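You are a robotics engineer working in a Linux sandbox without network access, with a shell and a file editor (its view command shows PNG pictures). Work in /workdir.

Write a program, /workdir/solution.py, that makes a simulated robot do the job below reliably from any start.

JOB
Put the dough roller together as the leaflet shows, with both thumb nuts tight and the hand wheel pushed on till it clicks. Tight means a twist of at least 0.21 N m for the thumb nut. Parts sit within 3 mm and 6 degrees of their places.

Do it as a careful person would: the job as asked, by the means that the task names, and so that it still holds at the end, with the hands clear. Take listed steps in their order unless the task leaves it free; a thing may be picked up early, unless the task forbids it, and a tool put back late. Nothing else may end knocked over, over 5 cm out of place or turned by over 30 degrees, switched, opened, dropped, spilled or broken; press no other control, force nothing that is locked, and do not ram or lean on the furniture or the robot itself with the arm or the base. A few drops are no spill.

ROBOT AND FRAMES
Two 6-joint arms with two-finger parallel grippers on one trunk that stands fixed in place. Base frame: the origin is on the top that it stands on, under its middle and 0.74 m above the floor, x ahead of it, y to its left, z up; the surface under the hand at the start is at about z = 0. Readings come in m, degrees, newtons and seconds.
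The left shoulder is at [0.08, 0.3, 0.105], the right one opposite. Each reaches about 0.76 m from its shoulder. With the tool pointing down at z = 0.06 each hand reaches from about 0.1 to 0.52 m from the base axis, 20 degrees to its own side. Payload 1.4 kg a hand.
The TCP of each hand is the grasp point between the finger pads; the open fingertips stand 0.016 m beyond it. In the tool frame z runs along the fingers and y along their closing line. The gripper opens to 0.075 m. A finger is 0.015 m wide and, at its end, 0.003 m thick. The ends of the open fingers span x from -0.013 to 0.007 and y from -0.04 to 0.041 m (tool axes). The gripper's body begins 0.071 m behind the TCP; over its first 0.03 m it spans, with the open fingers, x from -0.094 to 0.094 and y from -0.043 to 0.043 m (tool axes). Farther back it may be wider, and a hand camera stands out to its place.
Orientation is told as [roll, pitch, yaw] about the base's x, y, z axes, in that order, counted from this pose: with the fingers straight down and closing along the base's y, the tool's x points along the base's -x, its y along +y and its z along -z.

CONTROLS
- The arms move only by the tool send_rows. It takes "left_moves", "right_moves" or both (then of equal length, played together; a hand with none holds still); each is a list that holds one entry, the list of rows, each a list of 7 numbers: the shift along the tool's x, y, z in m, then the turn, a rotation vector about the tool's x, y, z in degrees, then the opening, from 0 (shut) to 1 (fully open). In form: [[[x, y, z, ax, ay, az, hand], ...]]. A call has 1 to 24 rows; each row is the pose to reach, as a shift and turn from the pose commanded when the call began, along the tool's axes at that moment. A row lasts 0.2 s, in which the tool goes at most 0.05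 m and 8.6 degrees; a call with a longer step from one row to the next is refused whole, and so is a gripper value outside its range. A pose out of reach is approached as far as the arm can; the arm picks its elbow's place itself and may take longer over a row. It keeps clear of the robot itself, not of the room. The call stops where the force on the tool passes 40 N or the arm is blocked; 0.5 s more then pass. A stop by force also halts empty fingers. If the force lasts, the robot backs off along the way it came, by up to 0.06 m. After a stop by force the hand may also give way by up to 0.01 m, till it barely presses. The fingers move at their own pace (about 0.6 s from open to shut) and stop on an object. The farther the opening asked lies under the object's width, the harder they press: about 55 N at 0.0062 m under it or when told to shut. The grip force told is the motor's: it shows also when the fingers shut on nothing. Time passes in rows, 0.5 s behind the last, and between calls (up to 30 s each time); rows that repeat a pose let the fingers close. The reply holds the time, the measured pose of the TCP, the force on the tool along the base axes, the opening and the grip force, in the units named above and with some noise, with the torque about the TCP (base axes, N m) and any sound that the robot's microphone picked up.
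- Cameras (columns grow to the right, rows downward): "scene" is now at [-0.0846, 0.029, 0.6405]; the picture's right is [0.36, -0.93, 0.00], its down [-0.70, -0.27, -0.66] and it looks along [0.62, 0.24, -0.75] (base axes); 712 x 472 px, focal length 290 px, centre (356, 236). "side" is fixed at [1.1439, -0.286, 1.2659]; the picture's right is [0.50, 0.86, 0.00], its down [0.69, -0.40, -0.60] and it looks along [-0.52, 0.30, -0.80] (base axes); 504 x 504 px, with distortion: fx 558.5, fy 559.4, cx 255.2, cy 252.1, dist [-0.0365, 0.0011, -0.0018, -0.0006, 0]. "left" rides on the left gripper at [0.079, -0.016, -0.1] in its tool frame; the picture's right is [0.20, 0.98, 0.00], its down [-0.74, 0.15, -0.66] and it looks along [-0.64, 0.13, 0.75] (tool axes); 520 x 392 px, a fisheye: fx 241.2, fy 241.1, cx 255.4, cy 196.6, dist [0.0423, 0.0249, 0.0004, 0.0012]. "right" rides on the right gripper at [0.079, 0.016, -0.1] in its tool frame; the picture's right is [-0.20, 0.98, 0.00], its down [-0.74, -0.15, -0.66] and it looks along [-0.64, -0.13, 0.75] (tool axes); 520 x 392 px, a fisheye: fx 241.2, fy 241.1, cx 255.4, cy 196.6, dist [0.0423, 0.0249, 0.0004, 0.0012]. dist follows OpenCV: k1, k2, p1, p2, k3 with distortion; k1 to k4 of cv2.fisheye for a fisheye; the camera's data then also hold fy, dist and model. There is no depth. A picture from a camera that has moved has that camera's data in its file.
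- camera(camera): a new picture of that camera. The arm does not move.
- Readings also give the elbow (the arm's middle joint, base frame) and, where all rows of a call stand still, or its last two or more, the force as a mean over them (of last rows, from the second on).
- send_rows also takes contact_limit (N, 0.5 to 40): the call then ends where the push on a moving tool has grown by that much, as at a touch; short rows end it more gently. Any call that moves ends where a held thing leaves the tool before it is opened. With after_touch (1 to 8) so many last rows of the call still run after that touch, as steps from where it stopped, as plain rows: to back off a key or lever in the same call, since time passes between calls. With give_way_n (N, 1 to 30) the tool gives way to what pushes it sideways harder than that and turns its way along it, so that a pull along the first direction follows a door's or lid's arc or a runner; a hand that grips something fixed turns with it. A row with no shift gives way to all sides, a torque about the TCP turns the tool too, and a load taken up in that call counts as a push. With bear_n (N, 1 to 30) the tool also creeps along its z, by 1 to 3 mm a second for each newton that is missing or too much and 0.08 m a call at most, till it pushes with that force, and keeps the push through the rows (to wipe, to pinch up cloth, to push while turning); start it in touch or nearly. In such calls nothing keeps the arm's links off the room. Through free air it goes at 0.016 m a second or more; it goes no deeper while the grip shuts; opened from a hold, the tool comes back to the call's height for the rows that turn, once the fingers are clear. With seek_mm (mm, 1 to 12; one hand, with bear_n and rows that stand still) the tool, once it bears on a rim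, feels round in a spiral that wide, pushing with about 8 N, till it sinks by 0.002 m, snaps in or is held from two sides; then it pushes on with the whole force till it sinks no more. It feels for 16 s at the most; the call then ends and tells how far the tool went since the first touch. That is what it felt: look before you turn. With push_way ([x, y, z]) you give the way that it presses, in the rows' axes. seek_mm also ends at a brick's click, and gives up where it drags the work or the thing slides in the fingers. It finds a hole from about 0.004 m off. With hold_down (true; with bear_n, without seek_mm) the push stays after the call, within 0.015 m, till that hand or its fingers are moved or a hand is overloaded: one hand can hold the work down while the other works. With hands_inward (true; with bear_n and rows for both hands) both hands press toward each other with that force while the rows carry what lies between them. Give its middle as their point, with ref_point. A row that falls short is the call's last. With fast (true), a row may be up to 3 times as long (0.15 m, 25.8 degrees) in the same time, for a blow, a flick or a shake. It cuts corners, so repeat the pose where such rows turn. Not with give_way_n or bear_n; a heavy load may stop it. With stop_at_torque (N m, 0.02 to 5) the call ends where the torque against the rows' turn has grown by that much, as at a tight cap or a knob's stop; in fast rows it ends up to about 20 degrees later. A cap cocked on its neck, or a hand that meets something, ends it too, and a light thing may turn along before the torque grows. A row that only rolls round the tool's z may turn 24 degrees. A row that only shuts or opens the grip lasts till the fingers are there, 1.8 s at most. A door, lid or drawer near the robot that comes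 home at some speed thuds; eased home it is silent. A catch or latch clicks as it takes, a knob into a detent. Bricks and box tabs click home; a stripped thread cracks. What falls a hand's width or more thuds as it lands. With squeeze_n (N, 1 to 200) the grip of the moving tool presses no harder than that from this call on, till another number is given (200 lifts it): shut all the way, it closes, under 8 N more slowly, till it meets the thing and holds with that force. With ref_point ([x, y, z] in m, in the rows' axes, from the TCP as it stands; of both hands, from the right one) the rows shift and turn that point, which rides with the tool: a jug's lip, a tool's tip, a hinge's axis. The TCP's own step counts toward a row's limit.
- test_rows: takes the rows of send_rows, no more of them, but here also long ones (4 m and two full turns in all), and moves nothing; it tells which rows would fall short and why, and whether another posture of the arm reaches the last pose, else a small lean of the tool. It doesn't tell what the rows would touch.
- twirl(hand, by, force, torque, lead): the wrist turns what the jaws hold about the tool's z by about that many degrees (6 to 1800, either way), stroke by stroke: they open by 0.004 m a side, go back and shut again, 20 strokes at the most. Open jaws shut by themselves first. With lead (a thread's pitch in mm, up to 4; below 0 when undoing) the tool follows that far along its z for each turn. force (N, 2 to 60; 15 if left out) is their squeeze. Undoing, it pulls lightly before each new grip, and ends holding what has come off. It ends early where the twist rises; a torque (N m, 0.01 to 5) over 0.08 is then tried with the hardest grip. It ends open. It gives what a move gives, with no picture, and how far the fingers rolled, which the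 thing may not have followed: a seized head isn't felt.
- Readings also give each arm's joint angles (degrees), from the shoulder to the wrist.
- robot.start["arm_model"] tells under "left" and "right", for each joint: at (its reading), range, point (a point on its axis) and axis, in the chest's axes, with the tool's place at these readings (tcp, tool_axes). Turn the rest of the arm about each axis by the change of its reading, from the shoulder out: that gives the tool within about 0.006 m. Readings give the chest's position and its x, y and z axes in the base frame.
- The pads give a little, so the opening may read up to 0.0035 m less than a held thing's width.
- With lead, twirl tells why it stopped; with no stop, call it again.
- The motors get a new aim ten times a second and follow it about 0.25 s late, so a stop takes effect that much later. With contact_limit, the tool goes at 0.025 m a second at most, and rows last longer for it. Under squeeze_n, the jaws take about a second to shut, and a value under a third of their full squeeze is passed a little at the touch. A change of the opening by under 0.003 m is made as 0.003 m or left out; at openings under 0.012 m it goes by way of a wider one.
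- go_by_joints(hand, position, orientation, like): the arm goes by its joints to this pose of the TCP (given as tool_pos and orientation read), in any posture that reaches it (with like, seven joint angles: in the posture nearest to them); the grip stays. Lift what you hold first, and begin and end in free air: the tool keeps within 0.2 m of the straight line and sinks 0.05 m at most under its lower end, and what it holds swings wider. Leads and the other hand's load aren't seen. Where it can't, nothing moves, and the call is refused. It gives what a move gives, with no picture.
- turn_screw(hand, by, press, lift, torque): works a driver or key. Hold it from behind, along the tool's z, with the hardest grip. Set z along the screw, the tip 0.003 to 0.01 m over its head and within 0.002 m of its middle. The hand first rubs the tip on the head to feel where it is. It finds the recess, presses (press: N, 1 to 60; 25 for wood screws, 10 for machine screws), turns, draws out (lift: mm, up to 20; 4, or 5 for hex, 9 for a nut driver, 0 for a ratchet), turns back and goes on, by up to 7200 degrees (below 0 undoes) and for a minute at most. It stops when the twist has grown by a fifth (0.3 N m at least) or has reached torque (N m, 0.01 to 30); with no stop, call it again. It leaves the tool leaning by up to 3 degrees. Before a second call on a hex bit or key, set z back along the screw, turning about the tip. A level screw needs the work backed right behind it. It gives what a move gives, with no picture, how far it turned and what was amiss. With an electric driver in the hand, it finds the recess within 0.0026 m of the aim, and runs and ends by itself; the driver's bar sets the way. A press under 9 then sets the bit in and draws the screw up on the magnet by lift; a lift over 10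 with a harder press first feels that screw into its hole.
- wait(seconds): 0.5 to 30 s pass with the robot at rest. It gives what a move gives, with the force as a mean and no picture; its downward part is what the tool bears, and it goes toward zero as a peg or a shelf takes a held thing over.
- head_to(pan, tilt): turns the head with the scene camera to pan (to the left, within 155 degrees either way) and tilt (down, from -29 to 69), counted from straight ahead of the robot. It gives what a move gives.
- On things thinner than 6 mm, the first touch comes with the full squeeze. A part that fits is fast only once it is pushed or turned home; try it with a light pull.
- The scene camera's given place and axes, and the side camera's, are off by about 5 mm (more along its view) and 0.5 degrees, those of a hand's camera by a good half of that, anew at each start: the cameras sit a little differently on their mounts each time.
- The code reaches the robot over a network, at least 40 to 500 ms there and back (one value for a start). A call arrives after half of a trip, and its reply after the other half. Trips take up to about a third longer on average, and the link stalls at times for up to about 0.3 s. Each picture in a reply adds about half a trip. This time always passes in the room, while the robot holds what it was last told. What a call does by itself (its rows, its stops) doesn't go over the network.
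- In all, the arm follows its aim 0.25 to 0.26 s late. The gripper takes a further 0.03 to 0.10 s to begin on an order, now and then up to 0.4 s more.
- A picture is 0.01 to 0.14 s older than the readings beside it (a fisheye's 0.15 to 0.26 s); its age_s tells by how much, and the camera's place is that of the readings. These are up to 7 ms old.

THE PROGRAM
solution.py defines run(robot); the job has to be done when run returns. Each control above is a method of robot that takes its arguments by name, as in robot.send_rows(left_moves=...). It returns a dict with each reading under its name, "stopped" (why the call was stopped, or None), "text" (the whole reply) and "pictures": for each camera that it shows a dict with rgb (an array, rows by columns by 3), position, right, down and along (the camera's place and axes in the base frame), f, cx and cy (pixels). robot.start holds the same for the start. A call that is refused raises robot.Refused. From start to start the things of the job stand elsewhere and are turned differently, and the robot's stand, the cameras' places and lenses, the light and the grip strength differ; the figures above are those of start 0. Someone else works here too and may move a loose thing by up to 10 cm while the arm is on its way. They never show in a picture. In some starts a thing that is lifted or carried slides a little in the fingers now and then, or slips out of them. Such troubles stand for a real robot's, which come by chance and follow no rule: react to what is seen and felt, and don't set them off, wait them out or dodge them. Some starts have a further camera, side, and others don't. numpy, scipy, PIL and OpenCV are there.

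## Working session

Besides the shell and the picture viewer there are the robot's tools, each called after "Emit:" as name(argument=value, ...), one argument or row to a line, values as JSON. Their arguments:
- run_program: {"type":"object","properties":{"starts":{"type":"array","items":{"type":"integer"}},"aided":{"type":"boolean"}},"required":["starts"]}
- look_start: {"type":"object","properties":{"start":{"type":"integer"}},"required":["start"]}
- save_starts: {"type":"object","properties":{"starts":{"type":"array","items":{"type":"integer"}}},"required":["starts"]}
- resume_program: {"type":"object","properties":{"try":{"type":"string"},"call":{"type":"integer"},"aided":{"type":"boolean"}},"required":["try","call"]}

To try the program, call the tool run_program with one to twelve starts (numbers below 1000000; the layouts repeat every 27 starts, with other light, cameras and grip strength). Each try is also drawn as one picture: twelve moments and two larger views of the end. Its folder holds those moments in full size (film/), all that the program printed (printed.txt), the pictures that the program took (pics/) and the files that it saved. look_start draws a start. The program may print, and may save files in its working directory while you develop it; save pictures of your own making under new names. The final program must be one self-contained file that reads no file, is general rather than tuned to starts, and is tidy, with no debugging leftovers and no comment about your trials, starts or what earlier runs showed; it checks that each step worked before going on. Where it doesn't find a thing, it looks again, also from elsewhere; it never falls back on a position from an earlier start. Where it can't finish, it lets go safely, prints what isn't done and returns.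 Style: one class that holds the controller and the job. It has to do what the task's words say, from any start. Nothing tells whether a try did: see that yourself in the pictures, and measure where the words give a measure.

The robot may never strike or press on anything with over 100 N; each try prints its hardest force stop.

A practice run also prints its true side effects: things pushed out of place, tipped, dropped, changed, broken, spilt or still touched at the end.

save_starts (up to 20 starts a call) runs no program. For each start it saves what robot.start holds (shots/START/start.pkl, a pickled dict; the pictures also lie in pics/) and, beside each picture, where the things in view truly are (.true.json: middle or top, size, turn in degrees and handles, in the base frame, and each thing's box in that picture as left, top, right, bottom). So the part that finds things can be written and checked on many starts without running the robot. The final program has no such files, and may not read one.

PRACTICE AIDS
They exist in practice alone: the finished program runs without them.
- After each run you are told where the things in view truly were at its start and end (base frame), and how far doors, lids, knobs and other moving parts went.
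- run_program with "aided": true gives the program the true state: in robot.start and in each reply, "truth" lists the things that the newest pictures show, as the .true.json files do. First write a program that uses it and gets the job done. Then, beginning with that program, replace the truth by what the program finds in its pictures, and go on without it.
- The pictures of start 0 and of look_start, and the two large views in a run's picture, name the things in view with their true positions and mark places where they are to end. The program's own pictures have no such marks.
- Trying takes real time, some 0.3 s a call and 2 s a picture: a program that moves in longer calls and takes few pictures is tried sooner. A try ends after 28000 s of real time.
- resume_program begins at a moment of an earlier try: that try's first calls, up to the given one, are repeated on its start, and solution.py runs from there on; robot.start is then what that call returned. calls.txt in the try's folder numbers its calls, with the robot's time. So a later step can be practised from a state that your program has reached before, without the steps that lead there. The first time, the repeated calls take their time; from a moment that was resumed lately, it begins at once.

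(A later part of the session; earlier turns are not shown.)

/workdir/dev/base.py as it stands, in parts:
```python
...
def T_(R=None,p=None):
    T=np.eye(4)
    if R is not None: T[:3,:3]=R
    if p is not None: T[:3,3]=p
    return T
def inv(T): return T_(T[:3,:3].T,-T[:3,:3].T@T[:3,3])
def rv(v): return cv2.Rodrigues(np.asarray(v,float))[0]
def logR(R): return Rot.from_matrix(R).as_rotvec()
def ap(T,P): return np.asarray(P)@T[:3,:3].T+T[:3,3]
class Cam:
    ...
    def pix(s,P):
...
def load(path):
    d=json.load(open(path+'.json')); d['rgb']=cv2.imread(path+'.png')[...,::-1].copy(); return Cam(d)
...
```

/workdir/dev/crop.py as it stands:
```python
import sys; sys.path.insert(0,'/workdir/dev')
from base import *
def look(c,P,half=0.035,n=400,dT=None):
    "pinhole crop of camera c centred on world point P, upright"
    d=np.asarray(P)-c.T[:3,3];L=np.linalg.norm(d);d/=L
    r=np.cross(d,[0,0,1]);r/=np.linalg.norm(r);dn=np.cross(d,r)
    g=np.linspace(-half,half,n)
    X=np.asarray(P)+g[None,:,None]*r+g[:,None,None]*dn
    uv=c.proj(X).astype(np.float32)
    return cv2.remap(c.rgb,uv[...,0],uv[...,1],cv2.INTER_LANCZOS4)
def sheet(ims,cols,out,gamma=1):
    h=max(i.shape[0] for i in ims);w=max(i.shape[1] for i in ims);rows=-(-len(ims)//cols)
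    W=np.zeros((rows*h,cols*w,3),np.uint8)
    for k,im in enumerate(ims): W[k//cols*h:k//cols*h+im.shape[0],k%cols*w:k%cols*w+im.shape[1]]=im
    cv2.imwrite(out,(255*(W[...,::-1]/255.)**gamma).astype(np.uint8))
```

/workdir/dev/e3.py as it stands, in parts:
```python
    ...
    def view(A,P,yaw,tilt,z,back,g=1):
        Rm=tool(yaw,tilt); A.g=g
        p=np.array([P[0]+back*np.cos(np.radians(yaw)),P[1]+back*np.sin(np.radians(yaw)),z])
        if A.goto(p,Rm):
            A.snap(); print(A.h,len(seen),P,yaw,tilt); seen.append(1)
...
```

View /workdir/tmp/a.png

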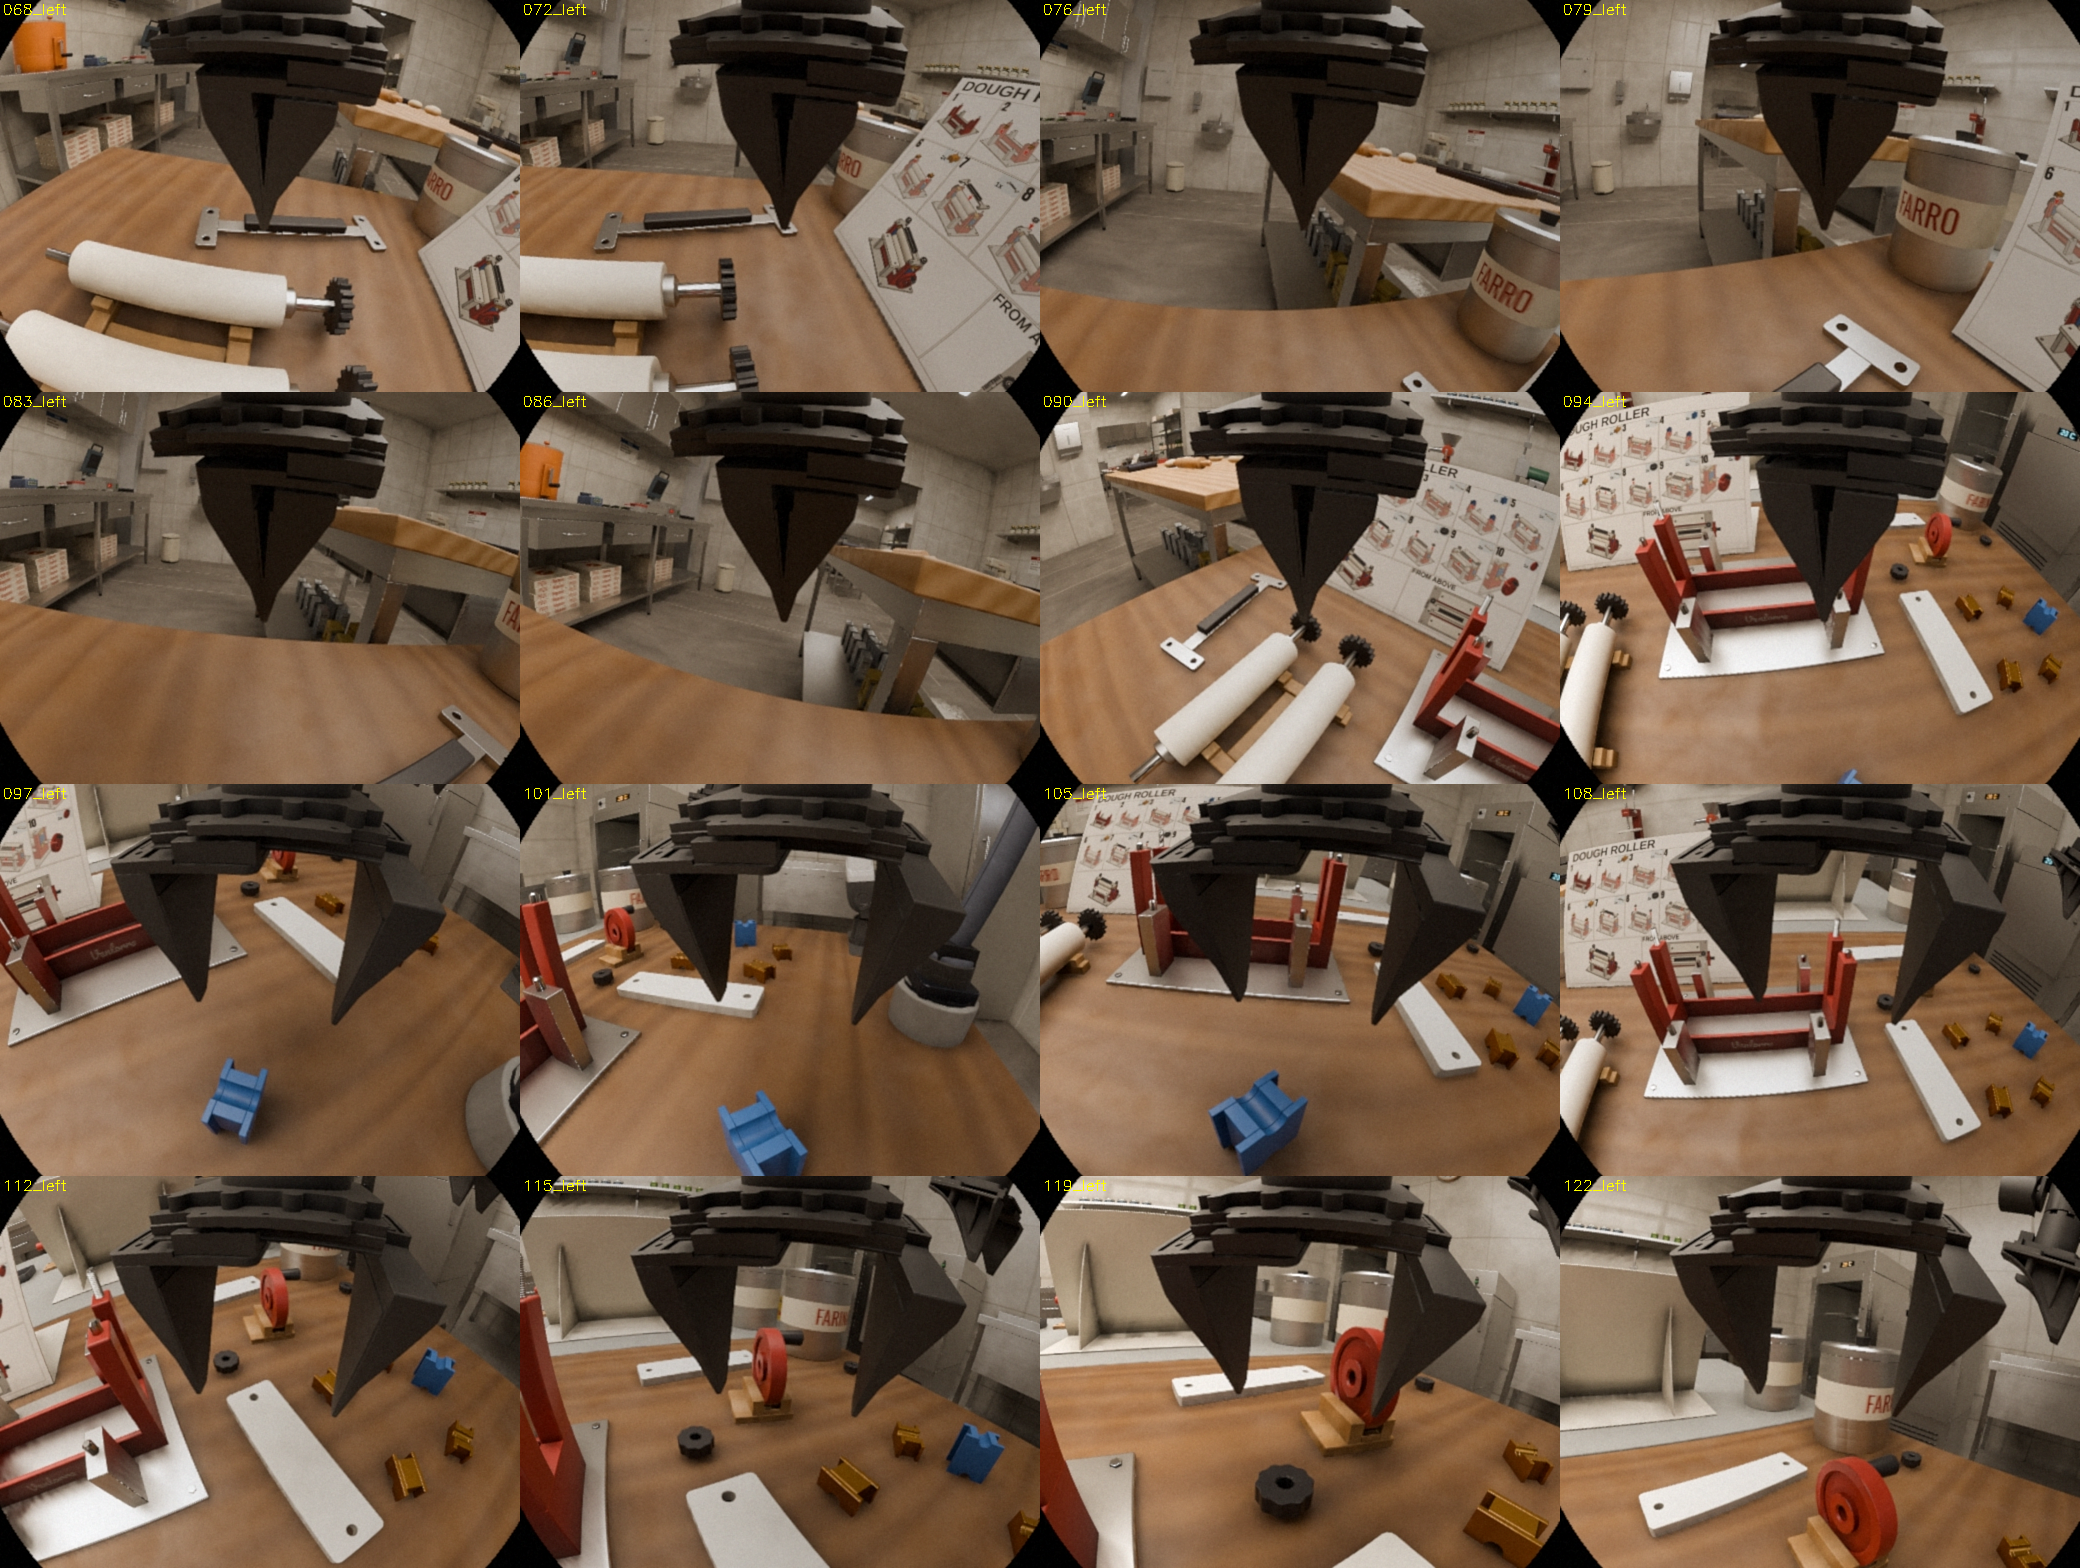

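View /workdir/tmp/b.png

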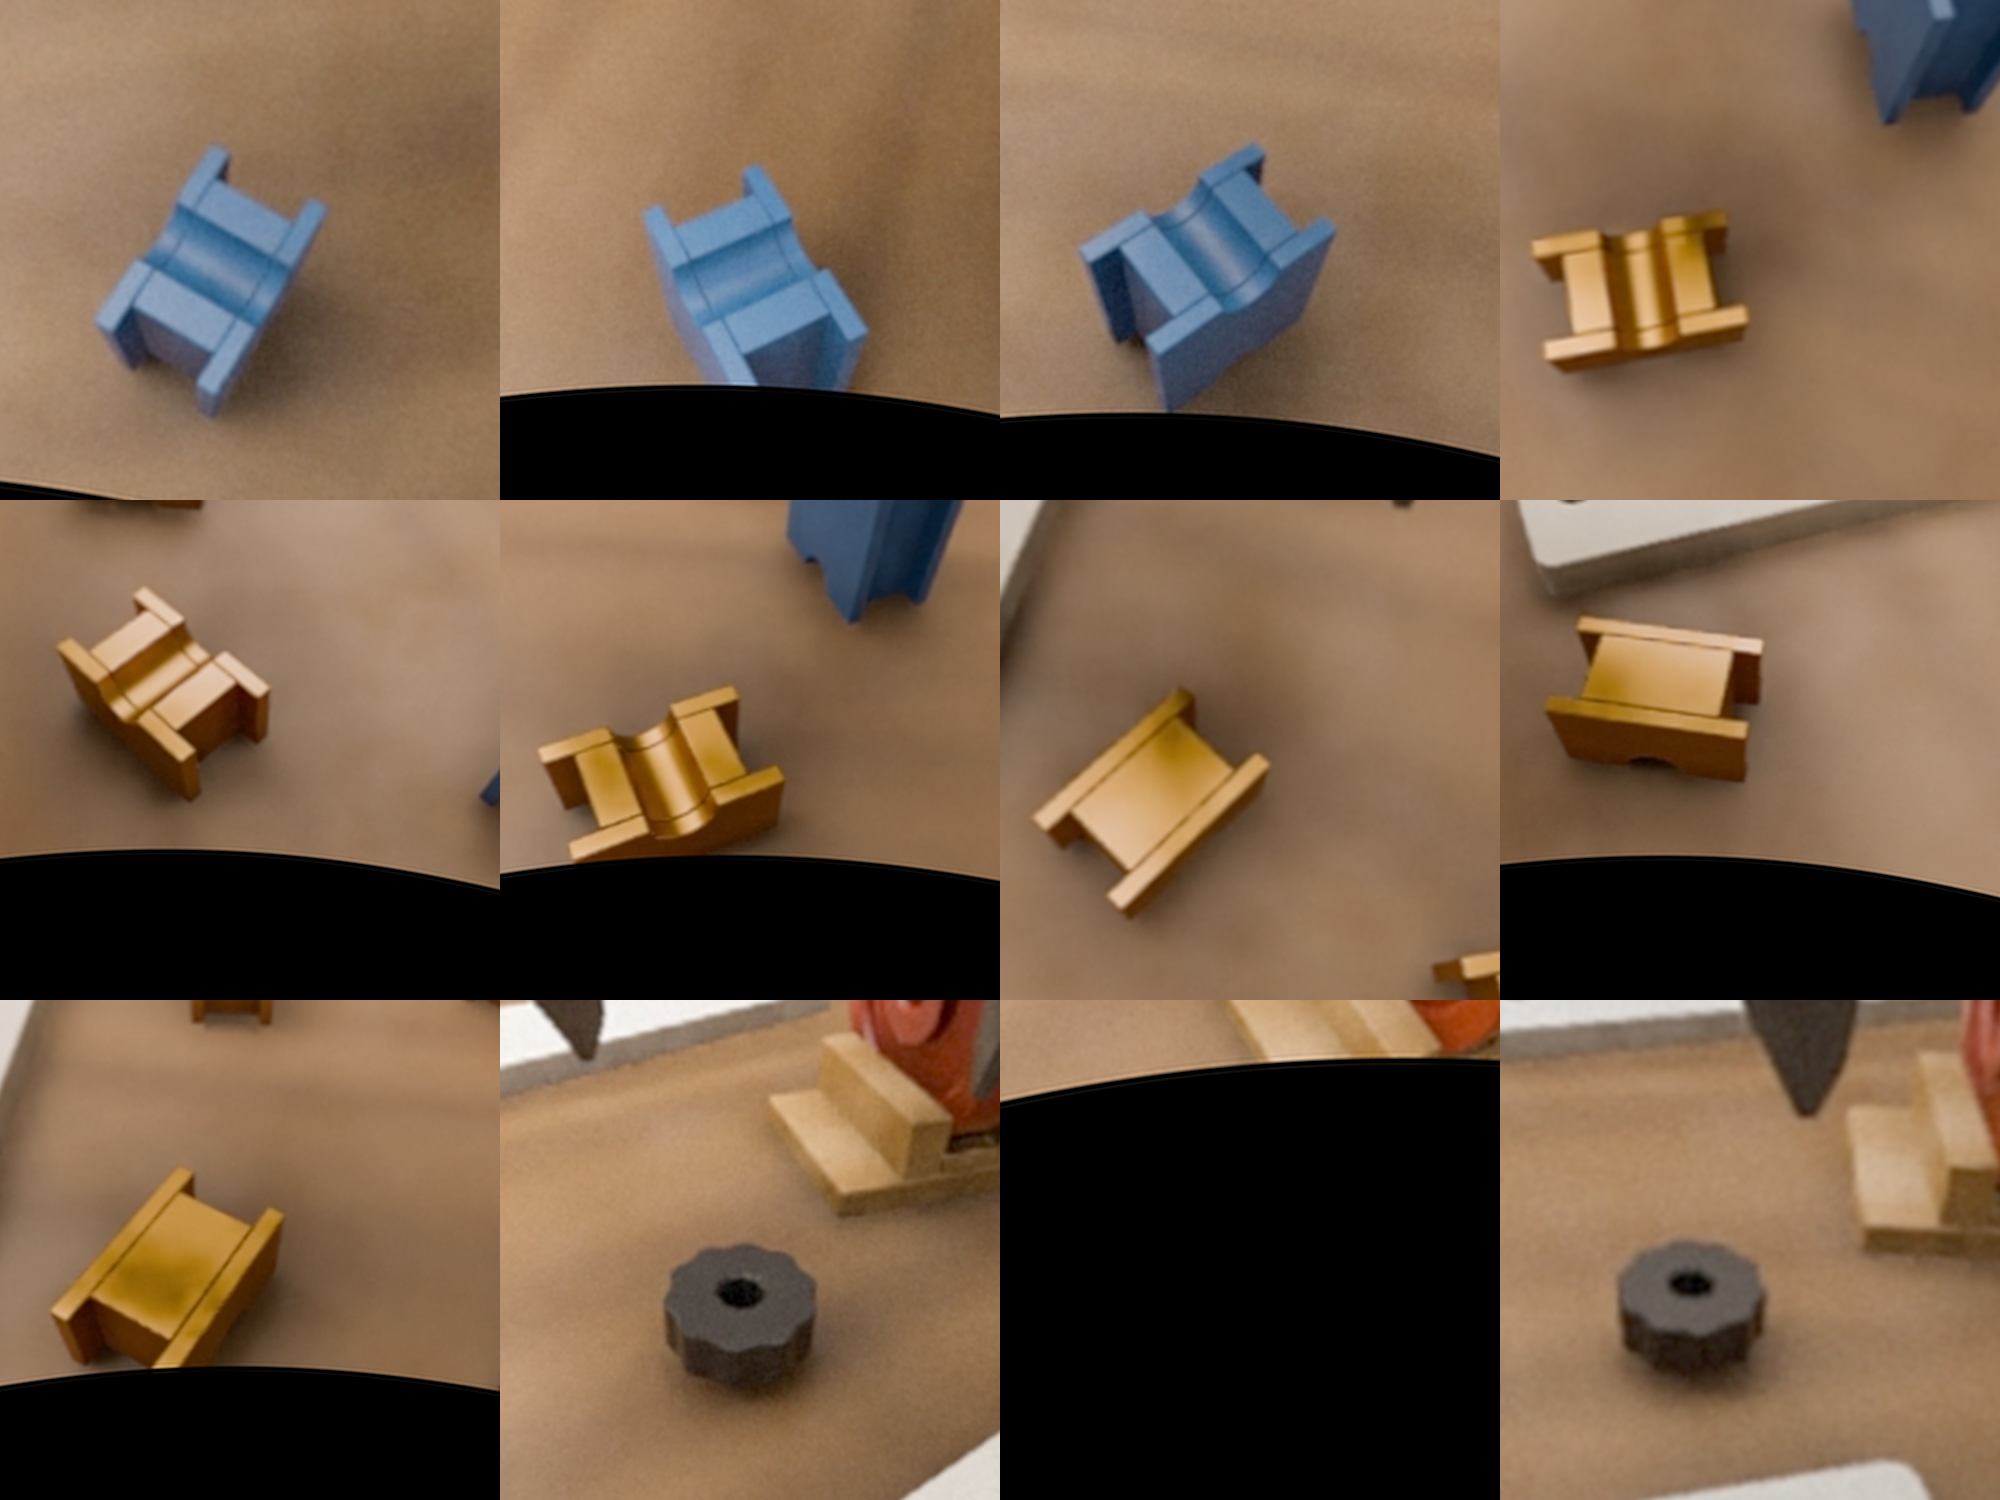

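```bash
cd /workdir
python3 - <<'EOF'
import sys; sys.path.insert(0,'/workdir/dev')
from crop import *
D='runs/010_start0/pics/'
ims=[]
for n,(x0,y0) in (('026_left',(70,190)),('050_left',(100,170)),('046_left',(90,190)),('016_left',(0,190))):
    im=load(D+n).rgb[::-1,::-1][y0:y0+222,x0:x0+340] if n!='026_left' else load(D+n).rgb[::-1,::-1][y0:y0+222,x0:x0+390]
    s=3 if n!='026_left' else 2.6
    ims.append(cv2.resize(im,None,fx=s,fy=s,interpolation=cv2.INTER_LANCZOS4)); print(ims[-1].shape)
sheet(ims,2,'tmp/a.png',0.8)
EOF
```

```text
(525, 1014, 3)
(666, 1020, 3)
(606, 1020, 3)
(606, 1020, 3)
```

View /workdir/tmp/a.png

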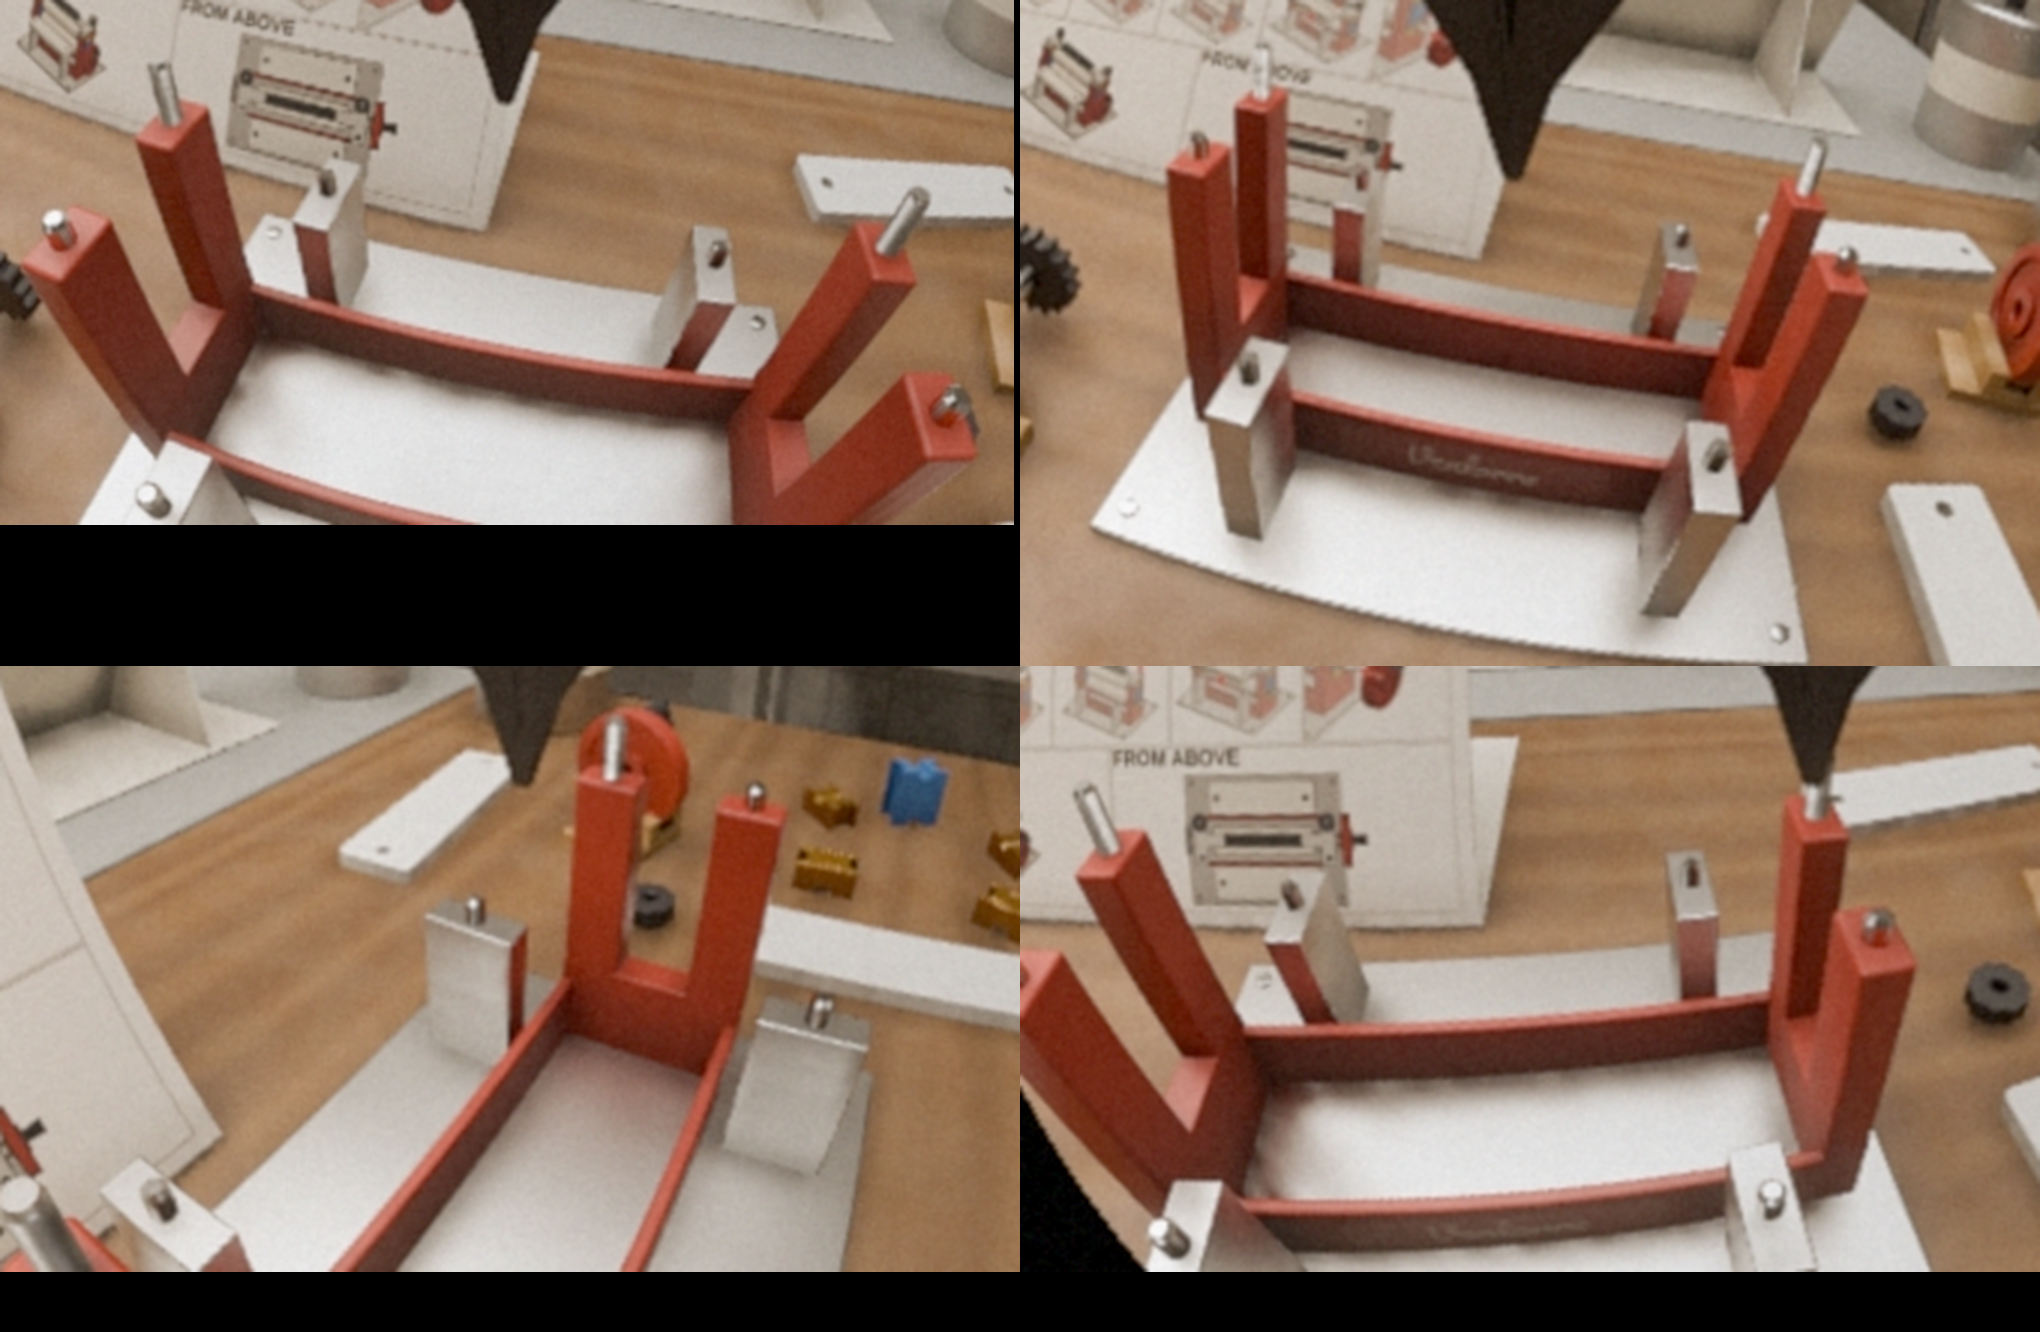

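```bash
cd /workdir; cat > tmp/ba.py <<'EOF'
import sys; sys.path.insert(0,'/workdir/dev')
from base import *
from scipy.optimize import least_squares
D='runs/010_start0/pics/'
obs={('026_left',70,190,2.6,0,0):"""a,yo,H 137 137;a,yi,H 172 152;b,yi,H 208 108;-b,yo,H 22 265;-b,yi,H 62 282;-a,yi,H 110 218;a,yi,hs 224 311;-a,yi,hs 186 376;a,yo,hs 195 300;b,-yi,H 861 223;a,-yi,H 869 277;a,-yo,H 913 286;-a,-yi,H 905 377;-b,-yi,H 925 462;-b,-yo,H 975 460;a,-yi,hs 770 418;-a,-yi,hs 778 494;px0,py1,ph 293 216;px0,py0,ph 327 228;px1,py0,ph 362 166;px0,-py0,ph 696 299;px0,-py1,ph 735 303;px1,-py0,ph 694 227;L,W,t 266 214;L,-W,t 773 308;cx0,yi,ch 252 288;cx0,-yi,ch 752 388;sx,sy,sh 161 66;sx,-sy,sh 920 193;-sx,sy,nh 54 218;-sx,-sy,nh 959 394;qx,qy,qh 326 173""",
('050_left',100,170,3,1020,0):"""-L,W,t 1090 524;-L,-W,t 1806 660;-b,yo,H 1168 165;-b,yi,H 1200 176;-a,yi,H 1230 147;-b,-yi,H 1830 290;-b,-yo,H 1866 292;-a,-yi,H 1814 254;-px1,py1,ph 1206 412;-px1,py0,ph 1249 424;-px0,py0,ph 1289 345;-px1,py1,t 1228 531;-px1,py0,t 1260 540;-px1,-py0,ph 1695 509;-px1,-py1,ph 1740 515;-px0,-py0,ph 1686 423;-px1,-py0,t 1643 612;a,yo,H 1236 100;a,yi,H 1268 108;a,-yi,H 1790 207;a,-yo,H 1824 210;sx,-sy,sh 1820 143;cx0,yi,ch 1288 279;cx0,yi,cb 1290 328;-qx,qy,qh 1249 357""",
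('046_left',90,190,3,0,666):"""b,-yi,H 578 779;a,-yi,H 630 791;-a,-yi,H 717 810;-b,-yi,H 776 823;a,-yi,hs 616 979;-a,-yi,hs 686 995;px1,-py0,ph 425 914;px0,-py0,ph 508 941;-px0,-py0,ph 758 1020;-px1,-py0,ph 866 1048;sx,-sy,sh 616 718;-sx,-sy,nh 756 786;cx0,-yi,ch 572 984;cx0,-yi,cb 568 1030;qx,-qy,qh 475 900;-qx,-qy,qh 822 998"""}
P0=dict(a=.015,b=.036,yi=.1,yo=.116,H=.14,hs=.05,L=.105,px0=.05,px1=.085,py0=.07,py1=.085,ph=.07,cx0=.032,ch=.04,cb=.01,sx=.025,sy=.108,sh=.165,nh=.148,qx=.07,qy=.08,qh=.08)
names=list(P0)
F=T_(rv([0,0,.06]),[.40,.265,0])
cams=[load(D+k[0]) for k in obs]
def res(x):
    p=dict(zip(names,x));p.update(W=.14,t=.004);out=[]
    for i,(k,s) in enumerate(obs.items()):
        c=cams[i];d=x[len(names)+6*i:][:6];T=inv(c.T@T_(rv(d[3:]),d[:3]))@F
        for o in s.split(';'):
            e,u,v=o.split();X=np.array(eval(e,{},p))
            uv=np.array([519-((float(u)-k[4]+.5)/k[3]-.5+k[1]),391-((float(v)-k[5]+.5)/k[3]-.5+k[2])])
            out+=list(c.pix(ap(T,X))-uv)
    return np.array(out)
r=least_squares(res,np.r_[list(P0.values()),np.zeros(18)],x_scale=.01,loss='soft_l1')
print({n:round(v*1000,1) for n,v in zip(names,r.x)},np.std(r.fun));print(r.x[len(names):].reshape(-1,6).round(4))
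EOF
python3 tmp/ba.py
```

```text
{'a': np.float64(16.5), 'b': np.float64(39.8), 'yi': np.float64(109.3), 'yo': np.float64(123.5), 'H': np.float64(135.9), 'hs': np.float64(47.5), 'L': np.float64(104.9), 'px0': np.float64(50.0), 'px1': np.float64(88.7), 'py0': np.float64(73.5), 'py1': np.float64(88.5), 'ph': np.float64(75.9), 'cx0': np.float64(37.0), 'ch': np.float64(34.2), 'cb': np.float64(2.3), 'sx': np.float64(28.2), 'sy': np.float64(116.1), 'sh': np.float64(160.8), 'nh': np.float64(146.3), 'qx': np.float64(69.4), 'qy': np.float64(80.8), 'qh': np.float64(86.6)} 0.6502125757899547
[[ 0.0058  0.0008  0.0049 -0.0686 -0.0146 -0.039 ]
 [ 0.006   0.0004  0.0002 -0.0684 -0.0291 -0.0461]
 [ 0.0021 -0.0035 -0.0064 -0.0661  0.0411  0.0586]]
```

```bash
cd /workdir; cat > dev/vis.py <<'EOF'
from base import *
def unit(v): return v/(np.linalg.norm(v,axis=-1,keepdims=True)+1e-12)
E3=np.eye(3)
def box(x0,x1,y0,y1,z0,z1,fillet=0.,weight=1.):
    a,b=np.array([x0,y0,z0],float),np.array([x1,y1,z1],float)
    return dict(mid=(a+b)/2e3,half=np.abs(b-a)/2e3,axis=-1,fillet=fillet/1e3,weight=weight)
def rod(axis,u,v,radius,lo,hi,weight=1.,cut=False):
    "cylinder along a coordinate axis; u, v are the other two coordinates in order"
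    mid=np.insert([float(u),float(v)],axis,(lo+hi)/2);half=np.insert([float(radius)]*2,axis,abs(hi-lo)/2)
    return dict(mid=mid/1e3,half=half/1e3,axis=axis,fillet=0.,weight=weight,cut=cut)
def depth_in(s,P):
    "signed distance of points to a solid, negative inside"
    d=np.abs(P-s['mid'])
    if s['axis']<0: d=d-s['half']
    else:
        k=s['axis'];o=[i for i in range(3) if i!=k]
        d=np.stack([d[...,k]-s['half'][k],np.hypot(d[...,o[0]],d[...,o[1]])-s['half'][o[0]]],-1)
    return np.linalg.norm(np.maximum(d,0),axis=-1)+np.minimum(d.max(-1),0)
class Shape:
    def __init__(self,solids,step=0.002,like=None):
        self.all=solids
        self.solids=[s for s in solids if not s.get('cut')];self.cuts=[s for s in solids if s.get('cut')]
        rows=[];self.counts=[]
        def count(length):
            n=like.counts[len(self.counts)] if like else max(2,int(round(length/step)))
            self.counts.append(n);return (np.arange(n)+.5)/n
        def add(P,t,n1,n2,rho,side,w,idx):
            n=len(P);rows.append(np.column_stack([P]+[np.broadcast_to(a,(n,3)) for a in (t,n1,n2)]+[np.full(n,a) for a in (rho,side,w,idx)]))
        for idx,s in enumerate(solids):
            m,h,f,w=s['mid'],s['half'],s['fillet'],s['weight']
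            if w==0: continue
            if s['axis']<0:
                for k in range(3):
                    i,j=(k+1)%3,(k+2)%3
                    for a in (-1,1):
                        for b in (-1,1):
                            t=(2*count(2*h[k])-1)*(h[k]-f)
                            add(m+t[:,None]*E3[k]+a*(h[i]-f)*E3[i]+b*(h[j]-f)*E3[j],E3[k],a*E3[i],b*E3[j],f,0,w,idx)
            else:
                k=s['axis'];i,j=(k+1)%3,(k+2)%3;r=h[i]
                for a in (-1,1):
                    t=2*np.pi*count(max(2*np.pi*r,10*step));n=np.cos(t)[:,None]*E3[i]+np.sin(t)[:,None]*E3[j]
                    add(m+a*h[k]*E3[k]+r*n,np.cross(E3[k],n),a*E3[k],-n if s['cut'] else n,0,0,w,idx)
                    if not s['cut']: add(m+((2*count(2*h[k])-1)*h[k])[:,None]*E3[k],E3[k],E3[i],E3[j],r,a,w,idx)
        A=np.vstack(rows)
        if like: self.keep=like.keep
        else:
            P,n1,n2,rho,side=A[:,:3],A[:,6:9],A[:,9:12],A[:,12:13],A[:,13]
            C=P+rho*(n1+n2)
            ins=[self.dist(C+1.5e-4*(a*n1+b*n2))<0 for a,b in ((-1,-1),(1,-1),(-1,1),(1,1))]
            n=np.sum(ins,0)
            self.keep=np.where(side!=0,True,ins[0]&((n==1)|((n==3)&(rho[:,0]==0)))&(C[:,2]>-9))
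        A=A[self.keep]
        self.P,self.t,self.n1,self.n2=A[:,:3],A[:,3:6],A[:,6:9],A[:,9:12]
        self.rho,self.side,self.w,self.idx=A[:,12],A[:,13],A[:,14],A[:,15].astype(int)
        self.mid=np.array([s['mid'] for s in self.solids]);self.half=np.array([s['half']-.4*s['fillet']-1e-4 for s in self.solids])
        self.round=np.array([(np.arange(3)!=s['axis'])&(s['axis']>=0) for s in self.solids])
    def dist(self,P):
        d=np.min([depth_in(s,P) for s in self.solids],0)
        for s in self.cuts: d=np.maximum(d,-depth_in(s,P))
        return d
    def hit(self,o,D):
        "distance along each ray (in units of D) to the first solid, inf if none"
        a=(o-self.mid)[None];D=np.where(np.abs(D)<1e-9,1e-9,D)[:,None]
        t0=(-self.half*np.sign(D)-a)/D;t1=(self.half*np.sign(D)-a)/D
        lo,hi=t0.max(-1),t1.min(-1)
        k=self.round.any(1)
        if k.any():
            m=self.round[k];A=(D*D*m).sum(-1);B=(a[:,k]*D*m).sum(-1)
            C=(a[:,k]**2*m).sum(-1)-(self.half[k]*m).max(-1)**2
            disc=B*B-A*C;r=np.sqrt(np.maximum(disc,0))
            lo[:,k]=np.where(disc>0,np.maximum(lo[:,k],(-B-r)/A),np.inf);hi[:,k]=np.minimum(hi[:,k],(-B+r)/A)
        return np.where((lo<hi)&(hi>0),lo,np.inf).min(1)
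    def points(self,o):
        "edge points as seen from o: place, outward direction, facing flag, silhouette flag"
        v=self.P-o
        f1,f2=(self.n1*v).sum(1)<0,(self.n2*v).sum(1)<0
        n=unit(np.cross(self.t,v));bis=unit(self.n1+self.n2)
        n*=np.where(self.side!=0,self.side,np.sign((n*bis).sum(1)+1e-12))[:,None]
        sil=(f1!=f2)|(self.side!=0)
        return self.P+self.rho[:,None]*np.where(sil[:,None],n,bis),n,f1|f2|sil,sil
class View:
    def __init__(self,cam,mask=None):
        self.cam=cam;rgb=cam.rgb.astype(np.float32);self.h,self.w=rgb.shape[:2]
        lg=np.log(rgb+25)
        r,g,b=lg[...,0],lg[...,1],lg[...,2]
        self.feat=cv2.GaussianBlur(np.dstack([(r+g+b)/3,1.6*(r-g),1.2*((r+g)/2-b)]),(0,0),.6)
        ok=np.ones((self.h,self.w),np.uint8)
        if cam.model=='fisheye':
            yy,xx=np.mgrid[:self.h,:self.w];ok[np.hypot(xx-cam.c[0],yy-cam.c[1])>268]=0
        ok[:2]=ok[-2:]=0;ok[:,:2]=ok[:,-2:]=0
        if mask is not None: ok[mask>0]=0
        self.ok=ok
    def free(self,uv):
        u=np.clip(np.rint(uv[...,0]),0,self.w-1).astype(int);v=np.clip(np.rint(uv[...,1]),0,self.h-1).astype(int)
        return self.ok[v,u]>0
    def at(self,img,uv):
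        uv=uv.astype(np.float32);sh=uv.shape[:-1];uv=uv.reshape(sh[0],-1,2)
        return cv2.remap(img,uv[...,0],uv[...,1],cv2.INTER_LINEAR,borderMode=cv2.BORDER_REPLICATE).reshape(sh+img.shape[2:])
    def edges(self,shape,T,others=(),gap=2.0):
        "visible edge points of a shape at pose T (in the camera frame)"
        o=inv(T)[:3,3];X,n,face,sil=shape.points(o)
        Xc=ap(T,X);uv=self.cam.pix(Xc)
        i=np.flatnonzero(face&self.free(uv)&(Xc[:,2]>.01))
        L=np.linalg.norm(Xc[i],axis=1)
        i=i[shape.hit(o,X[i]-o)>1-6e-4/L]
        for sh,To in others:
            if len(i):
                Ti=inv(To);i=i[sh.hit(Ti[:3,3],Xc[i]@Ti[:3,:3].T)>.997]
        tan=self.cam.pix(Xc[i]+1e-4*shape.t[i]@T[:3,:3].T)-uv[i]
        span=np.linalg.norm(tan,axis=1)*1e4
        nrm=unit(tan)[:,::-1]*[1,-1]
        out=self.cam.pix(Xc[i]+1e-4*n[i]@T[:3,:3].T)-uv[i]
        nrm*=np.sign((nrm*out).sum(1)+1e-12)[:,None]
        return dict(i=i,X=X[i],uv=uv[i],n=nrm,sil=sil[i],w=shape.w[i]*np.minimum(1,span*shape_step(shape)/gap))
    def match(self,e,reach):
        "offset along each normal to the likeliest picture edge, and its strength"
        step=.5 if reach<4 else 1.;s=np.arange(-reach-1.5*step-.5,reach+1.5*step+.51,step)
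        t=e['n'][:,::-1]*[1,-1]
        G=e['uv'][:,None,None]+s[None,:,None,None]*e['n'][:,None,None]+np.array([-1.,0,1])[None,None,:,None]*t[:,None,None]
        p=self.at(self.feat,G).mean(2);k=int(round(1/step))
        g=np.linalg.norm(p[:,k:]-p[:,:-k],axis=-1);s=(s[k:]+s[:-k])/2
        peak=(g[:,1:-1]>=g[:,2:])&(g[:,1:-1]>g[:,:-2])
        sc=peak*np.sqrt(np.minimum(g[:,1:-1],.2))*np.exp(-.5*(s[1:-1]/(.7*reach))**2)
        j=sc.argmax(1)+1;r=np.arange(len(j));a,b,c=g[r,j-1],g[r,j],g[r,j+1]
        off=s[j]+step*np.clip(.5*(a-c)/(a-2*b+c-1e-9),-.5,.5)
        good=peak[r,j-1]&self.free(e['uv']+off[:,None]*e['n'])
        return off,np.where(good,np.clip((b-.015)/.06,0,1),0)
def shape_step(s): return getattr(s,'step',.002)
def jac(cam,Xc,n):
    "change of the normal offset per shift of each point in the camera frame"
    u=cam.pix(Xc);return np.stack([((cam.pix(Xc+1e-5*E3[k])-u)*n).sum(1)*1e5 for k in range(3)],1)
def step6(d): return T_(rv(d[3:]),d[:3])
def fit(view,shape,T,others=(),reaches=(6,5,4,3,2,2,1.5,1.5),sig=(.01,.01,.01,.1,.1,.1)):
    T0=T.copy()
    for reach in reaches:
        e=view.edges(shape,T,others)
        if len(e['i'])<8: return T,0,0
        off,w=view.match(e,reach);w=w*e['w']
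        g=jac(view.cam,ap(T,e['X']),e['n'])@T[:3,:3]
        J=np.hstack([g,np.cross(e['X'],g)])
        D=inv(T)@T0;d0=np.r_[D[:3,3],logR(D[:3,:3])];Pm=np.diag(1/np.square(sig))
        d=np.zeros(6)
        for k in range(5):
            ww=w/(1+((off-J@d)/(max(.5,reach*(.6 if k<2 else .25))))**2)**2
            d=np.linalg.solve((J.T*ww)@J+Pm,J.T@(ww*off)+Pm@d0)
        T=T@step6(d)
    r=off-J@d
    return T,(w*(np.abs(r)<.8)).sum()/e['w'].sum(),len(r)
def coarse(view,shape,T,others=(),span=28,rolls=(-4,-2,0,2,4),keep=3):
    "turn the camera to where the shape's edges lie best on picture edges"
    if not hasattr(view,'S'):
        f=cv2.GaussianBlur(view.feat,(0,0),1.0);gx=cv2.Sobel(f,-1,1,0)/8;gy=cv2.Sobel(f,-1,0,1)/8
        a,b,c=(gx*gx).sum(-1),(gx*gy).sum(-1),(gy*gy).sum(-1)
        S=np.dstack([a-c,2*b])/(a+c+.03**2)[...,None]*view.ok[...,None]
        view.S=cv2.GaussianBlur(S,(0,0),1.0)
    e=view.edges(shape,T,others);k=np.linspace(0,len(e['i'])-1,min(300,len(e['i']))).astype(int)
    Xc=ap(T,e['X'][k]);n=e['n'][k];q=np.stack([n[:,0]**2-n[:,1]**2,2*n[:,0]*n[:,1]],1)*e['w'][k,None]
    z=unit(unit(Xc).mean(0));x=unit(np.cross(E3[1],z));y=np.cross(z,x)
    u0=view.cam.pix(Xc);f=view.cam.f[0]
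    du=[(view.cam.pix(Xc@rv(a*1e-3).T)-u0)*1e3 for a in (x,y,z)]
    g=np.arange(-span,span+1,2)/f;A=np.stack(np.meshgrid(g,g,np.radians(rolls),indexing='ij'),-1).reshape(-1,3)
    uv=u0+np.einsum('hk,knc->hnc',A,np.array(du))
    sc=(view.at(view.S,uv)*q).sum((1,2))/e['w'][k].sum()
    out=[]
    for _ in range(keep):
        j=sc.argmax();out.append(T_(rv(A[j]@np.array([x,y,z])))@T)
        sc[np.abs(A[:,:2]-A[j,:2]).max(1)<5/f]=-9
    return out
def draw(view,items,sc=2,crop=None,col=None):
    im=cv2.resize(view.cam.rgb,None,fx=sc,fy=sc,interpolation=cv2.INTER_CUBIC)
    im=(255*(im/255.)**.75).astype(np.uint8);us=[]
    for k,(sh,T) in enumerate(items):
        e=view.edges(sh,T,[it for j,it in enumerate(items) if j!=k]);us.append(e['uv'])
        for u in (e['uv']+.5)*sc-.5: cv2.circle(im,(int(round(u[0])),int(round(u[1]))),0 if sc<4 else 1,[(0,255,0),(0,255,255),(255,0,255)][k%3],-1)
    if crop is not None and len(us[0]):
        lo=np.maximum((us[0].min(0)-crop)*sc,0).astype(int);hi=((us[0].max(0)+crop)*sc).astype(int);im=im[lo[1]:hi[1],lo[0]:hi[0]]
    return im[::-1,::-1] if view.cam.model=='fisheye' else im
def bundle(make,P0,free,obs,reaches=(3,3,2,2,1.5,1.5,1.5),psig=2.):
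    "obs: list of [view,T,others]; refines parameters and poses together"
    P=dict(P0)
    for reach in reaches:
        sh=make(P,None);pert=[make({**P,n:P[n]+.01},sh) for n in free]
        blocks=[]
        for ob in obs:
            v,T,oth=ob[:3];e=v.edges(sh,T,oth);off,w=v.match(e,reach);w=w*e['w'];o=inv(T)[:3,3]
            g=jac(v.cam,ap(T,e['X']),e['n'])@T[:3,:3]
            Jp=np.stack([((s.points(o)[0][e['i']]-e['X'])*g).sum(1)/.01 for s in pert],1)
            blocks.append((np.hstack([g,np.cross(e['X'],g)]),Jp,off,w))
        m=len(free);n=m+6*len(obs);d=np.zeros(n)
        for k in range(5):
            H=np.zeros((n,n));b=np.zeros(n);rs=[]
            for j,(J6,Jp,off,w) in enumerate(blocks):
                ix=np.r_[:m,m+6*j:m+6*j+6];J=np.hstack([Jp,J6]);r=off-J@d[ix]
                ww=w/(1+(r/max(.5,reach*.3))**2)**2;rs.append(r[w>.5])
                H[np.ix_(ix,ix)]+=(J.T*ww)@J;b[ix]+=J.T@(ww*off)
            pr=np.r_[np.full(m,1/psig**2),np.tile([1e4,1e4,1e4,1e2,1e2,1e2],len(obs))]
            d=np.linalg.solve(H+np.diag(pr),b)
        for k,nm in enumerate(free): P[nm]+=d[k]
        for j,ob in enumerate(obs): ob[1]=ob[1]@step6(d[m+6*j:][:6])
    sd=np.sqrt(np.diag(np.linalg.inv(H+np.diag(pr))))[:m]*.5
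    print('med res',np.median(np.abs(np.concatenate(rs))).round(3),' '.join('%s=%.2f(%.2f)'%(nm,P[nm],s) for nm,s in zip(free,sd)))
    return P
EOF
cat > dev/mframe.py <<'EOF'
from vis import *
FP=dict(a=16.5,b=39.8,yi=109.3,yo=123.5,H=135.9,hs=47.5,L=104.9,W=140,t=4,px0=50,px1=88.7,py0=73.5,py1=88.5,ph=75.9,cx0=36,cx1=40,ch=34.2,cb=4,sx=28.2,sy=116.1,sh=160.8,nh=146.3,qx=69.4,qy=80.8,qh=86.6,sr=4,nr=3.5,qr=3.5,f=1.0,pf=.6)
def make_frame(P,like=None):
    g=type('o',(),P);S=[box(-g.L,g.L,-g.W,g.W,0,g.t)]
    for s in (-1,1):
        S+=[box(-g.b,g.b,s*g.yi,s*g.yo,g.t,g.hs,g.f),box(s*g.cx0,s*g.cx1,-g.yi,g.yi,g.cb,g.ch,.5),rod(2,g.sx,s*g.sy,g.sr,g.H,g.sh),rod(2,-g.sx,s*g.sy,g.nr,g.H,g.nh)]
        for r in (-1,1):
            S+=[box(r*g.a,r*g.b,s*g.yi,s*g.yo,g.hs,g.H,g.f),box(r*g.px0,r*g.px1,s*g.py0,s*g.py1,g.t,g.ph,g.pf),rod(2,r*g.qx,s*g.qy,g.qr,g.ph,g.qh)]
    return Shape(S,.002,like)
def darkmask(c):
    d=(cv2.GaussianBlur(c.rgb,(0,0),1).astype(int)); m=((d.max(-1)<62)&(d[...,0]-d[...,1]<16)).astype(np.uint8)
    m[330:,130:370]=1
    n,l=cv2.connectedComponents(cv2.morphologyEx(m,cv2.MORPH_OPEN,np.ones((3,3)))); return cv2.dilate((l==l[380,260]).astype(np.uint8),np.ones((7,7)))
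if __name__=='__main__':
    from crop import sheet
    import time
    D='runs/010_start0/pics/';F=T_(rv([0,0,.06]),[.40,.265,0]);sh=make_frame(FP);obs=[];names=[]
    print(len(sh.P))
    for n in '008 012 016 019 023 026 030 034 046 050 094 097 105 108 112 129 133'.split():
        c=load(D+n+'_left');v=View(c,darkmask(c));t=time.time()
        T=inv(c.T@step6(np.array([.005,0,0,-.068,0,0])))@F
        rs=[fit(v,sh,T1) for T1 in coarse(v,sh,T)];T,q,m=max(rs,key=lambda r:r[1])
        E=inv(c.T)@F@inv(T);print(n,[round(r[1],2) for r in rs],m,(E[:3,3]*1e3).round(1),np.degrees(logR(E[:3,:3])).round(1),round(time.time()-t,2))
        if q>.4: obs.append([v,T,()]);names.append(n)
    P=bundle(make_frame,FP,[k for k in FP if k not in ('W','t')],obs)
    pickle.dump((P,names,[o[1] for o in obs]),open('tmp/frame.pkl','wb'))
    sh=make_frame(P);sheet([draw(o[0],[(sh,o[1])],3,10)[:700,:1050] for o in (obs[4],obs[5],obs[8],obs[9])],2,'tmp/a.png')
EOF
PYTHONPATH=dev python3 dev/mframe.py
```

```text
Traceback (most recent call last):
  File "/workdir/dev/mframe.py", line 1, in <module>
    from vis import *
  File "/workdir/dev/vis.py", line 1, in <module>
    from base import *
  File "/workdir/dev/base.py", line 1, in <module>
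    import numpy as np, cv2, json, pickle
ModuleNotFoundError: No module named 'cv2'
```

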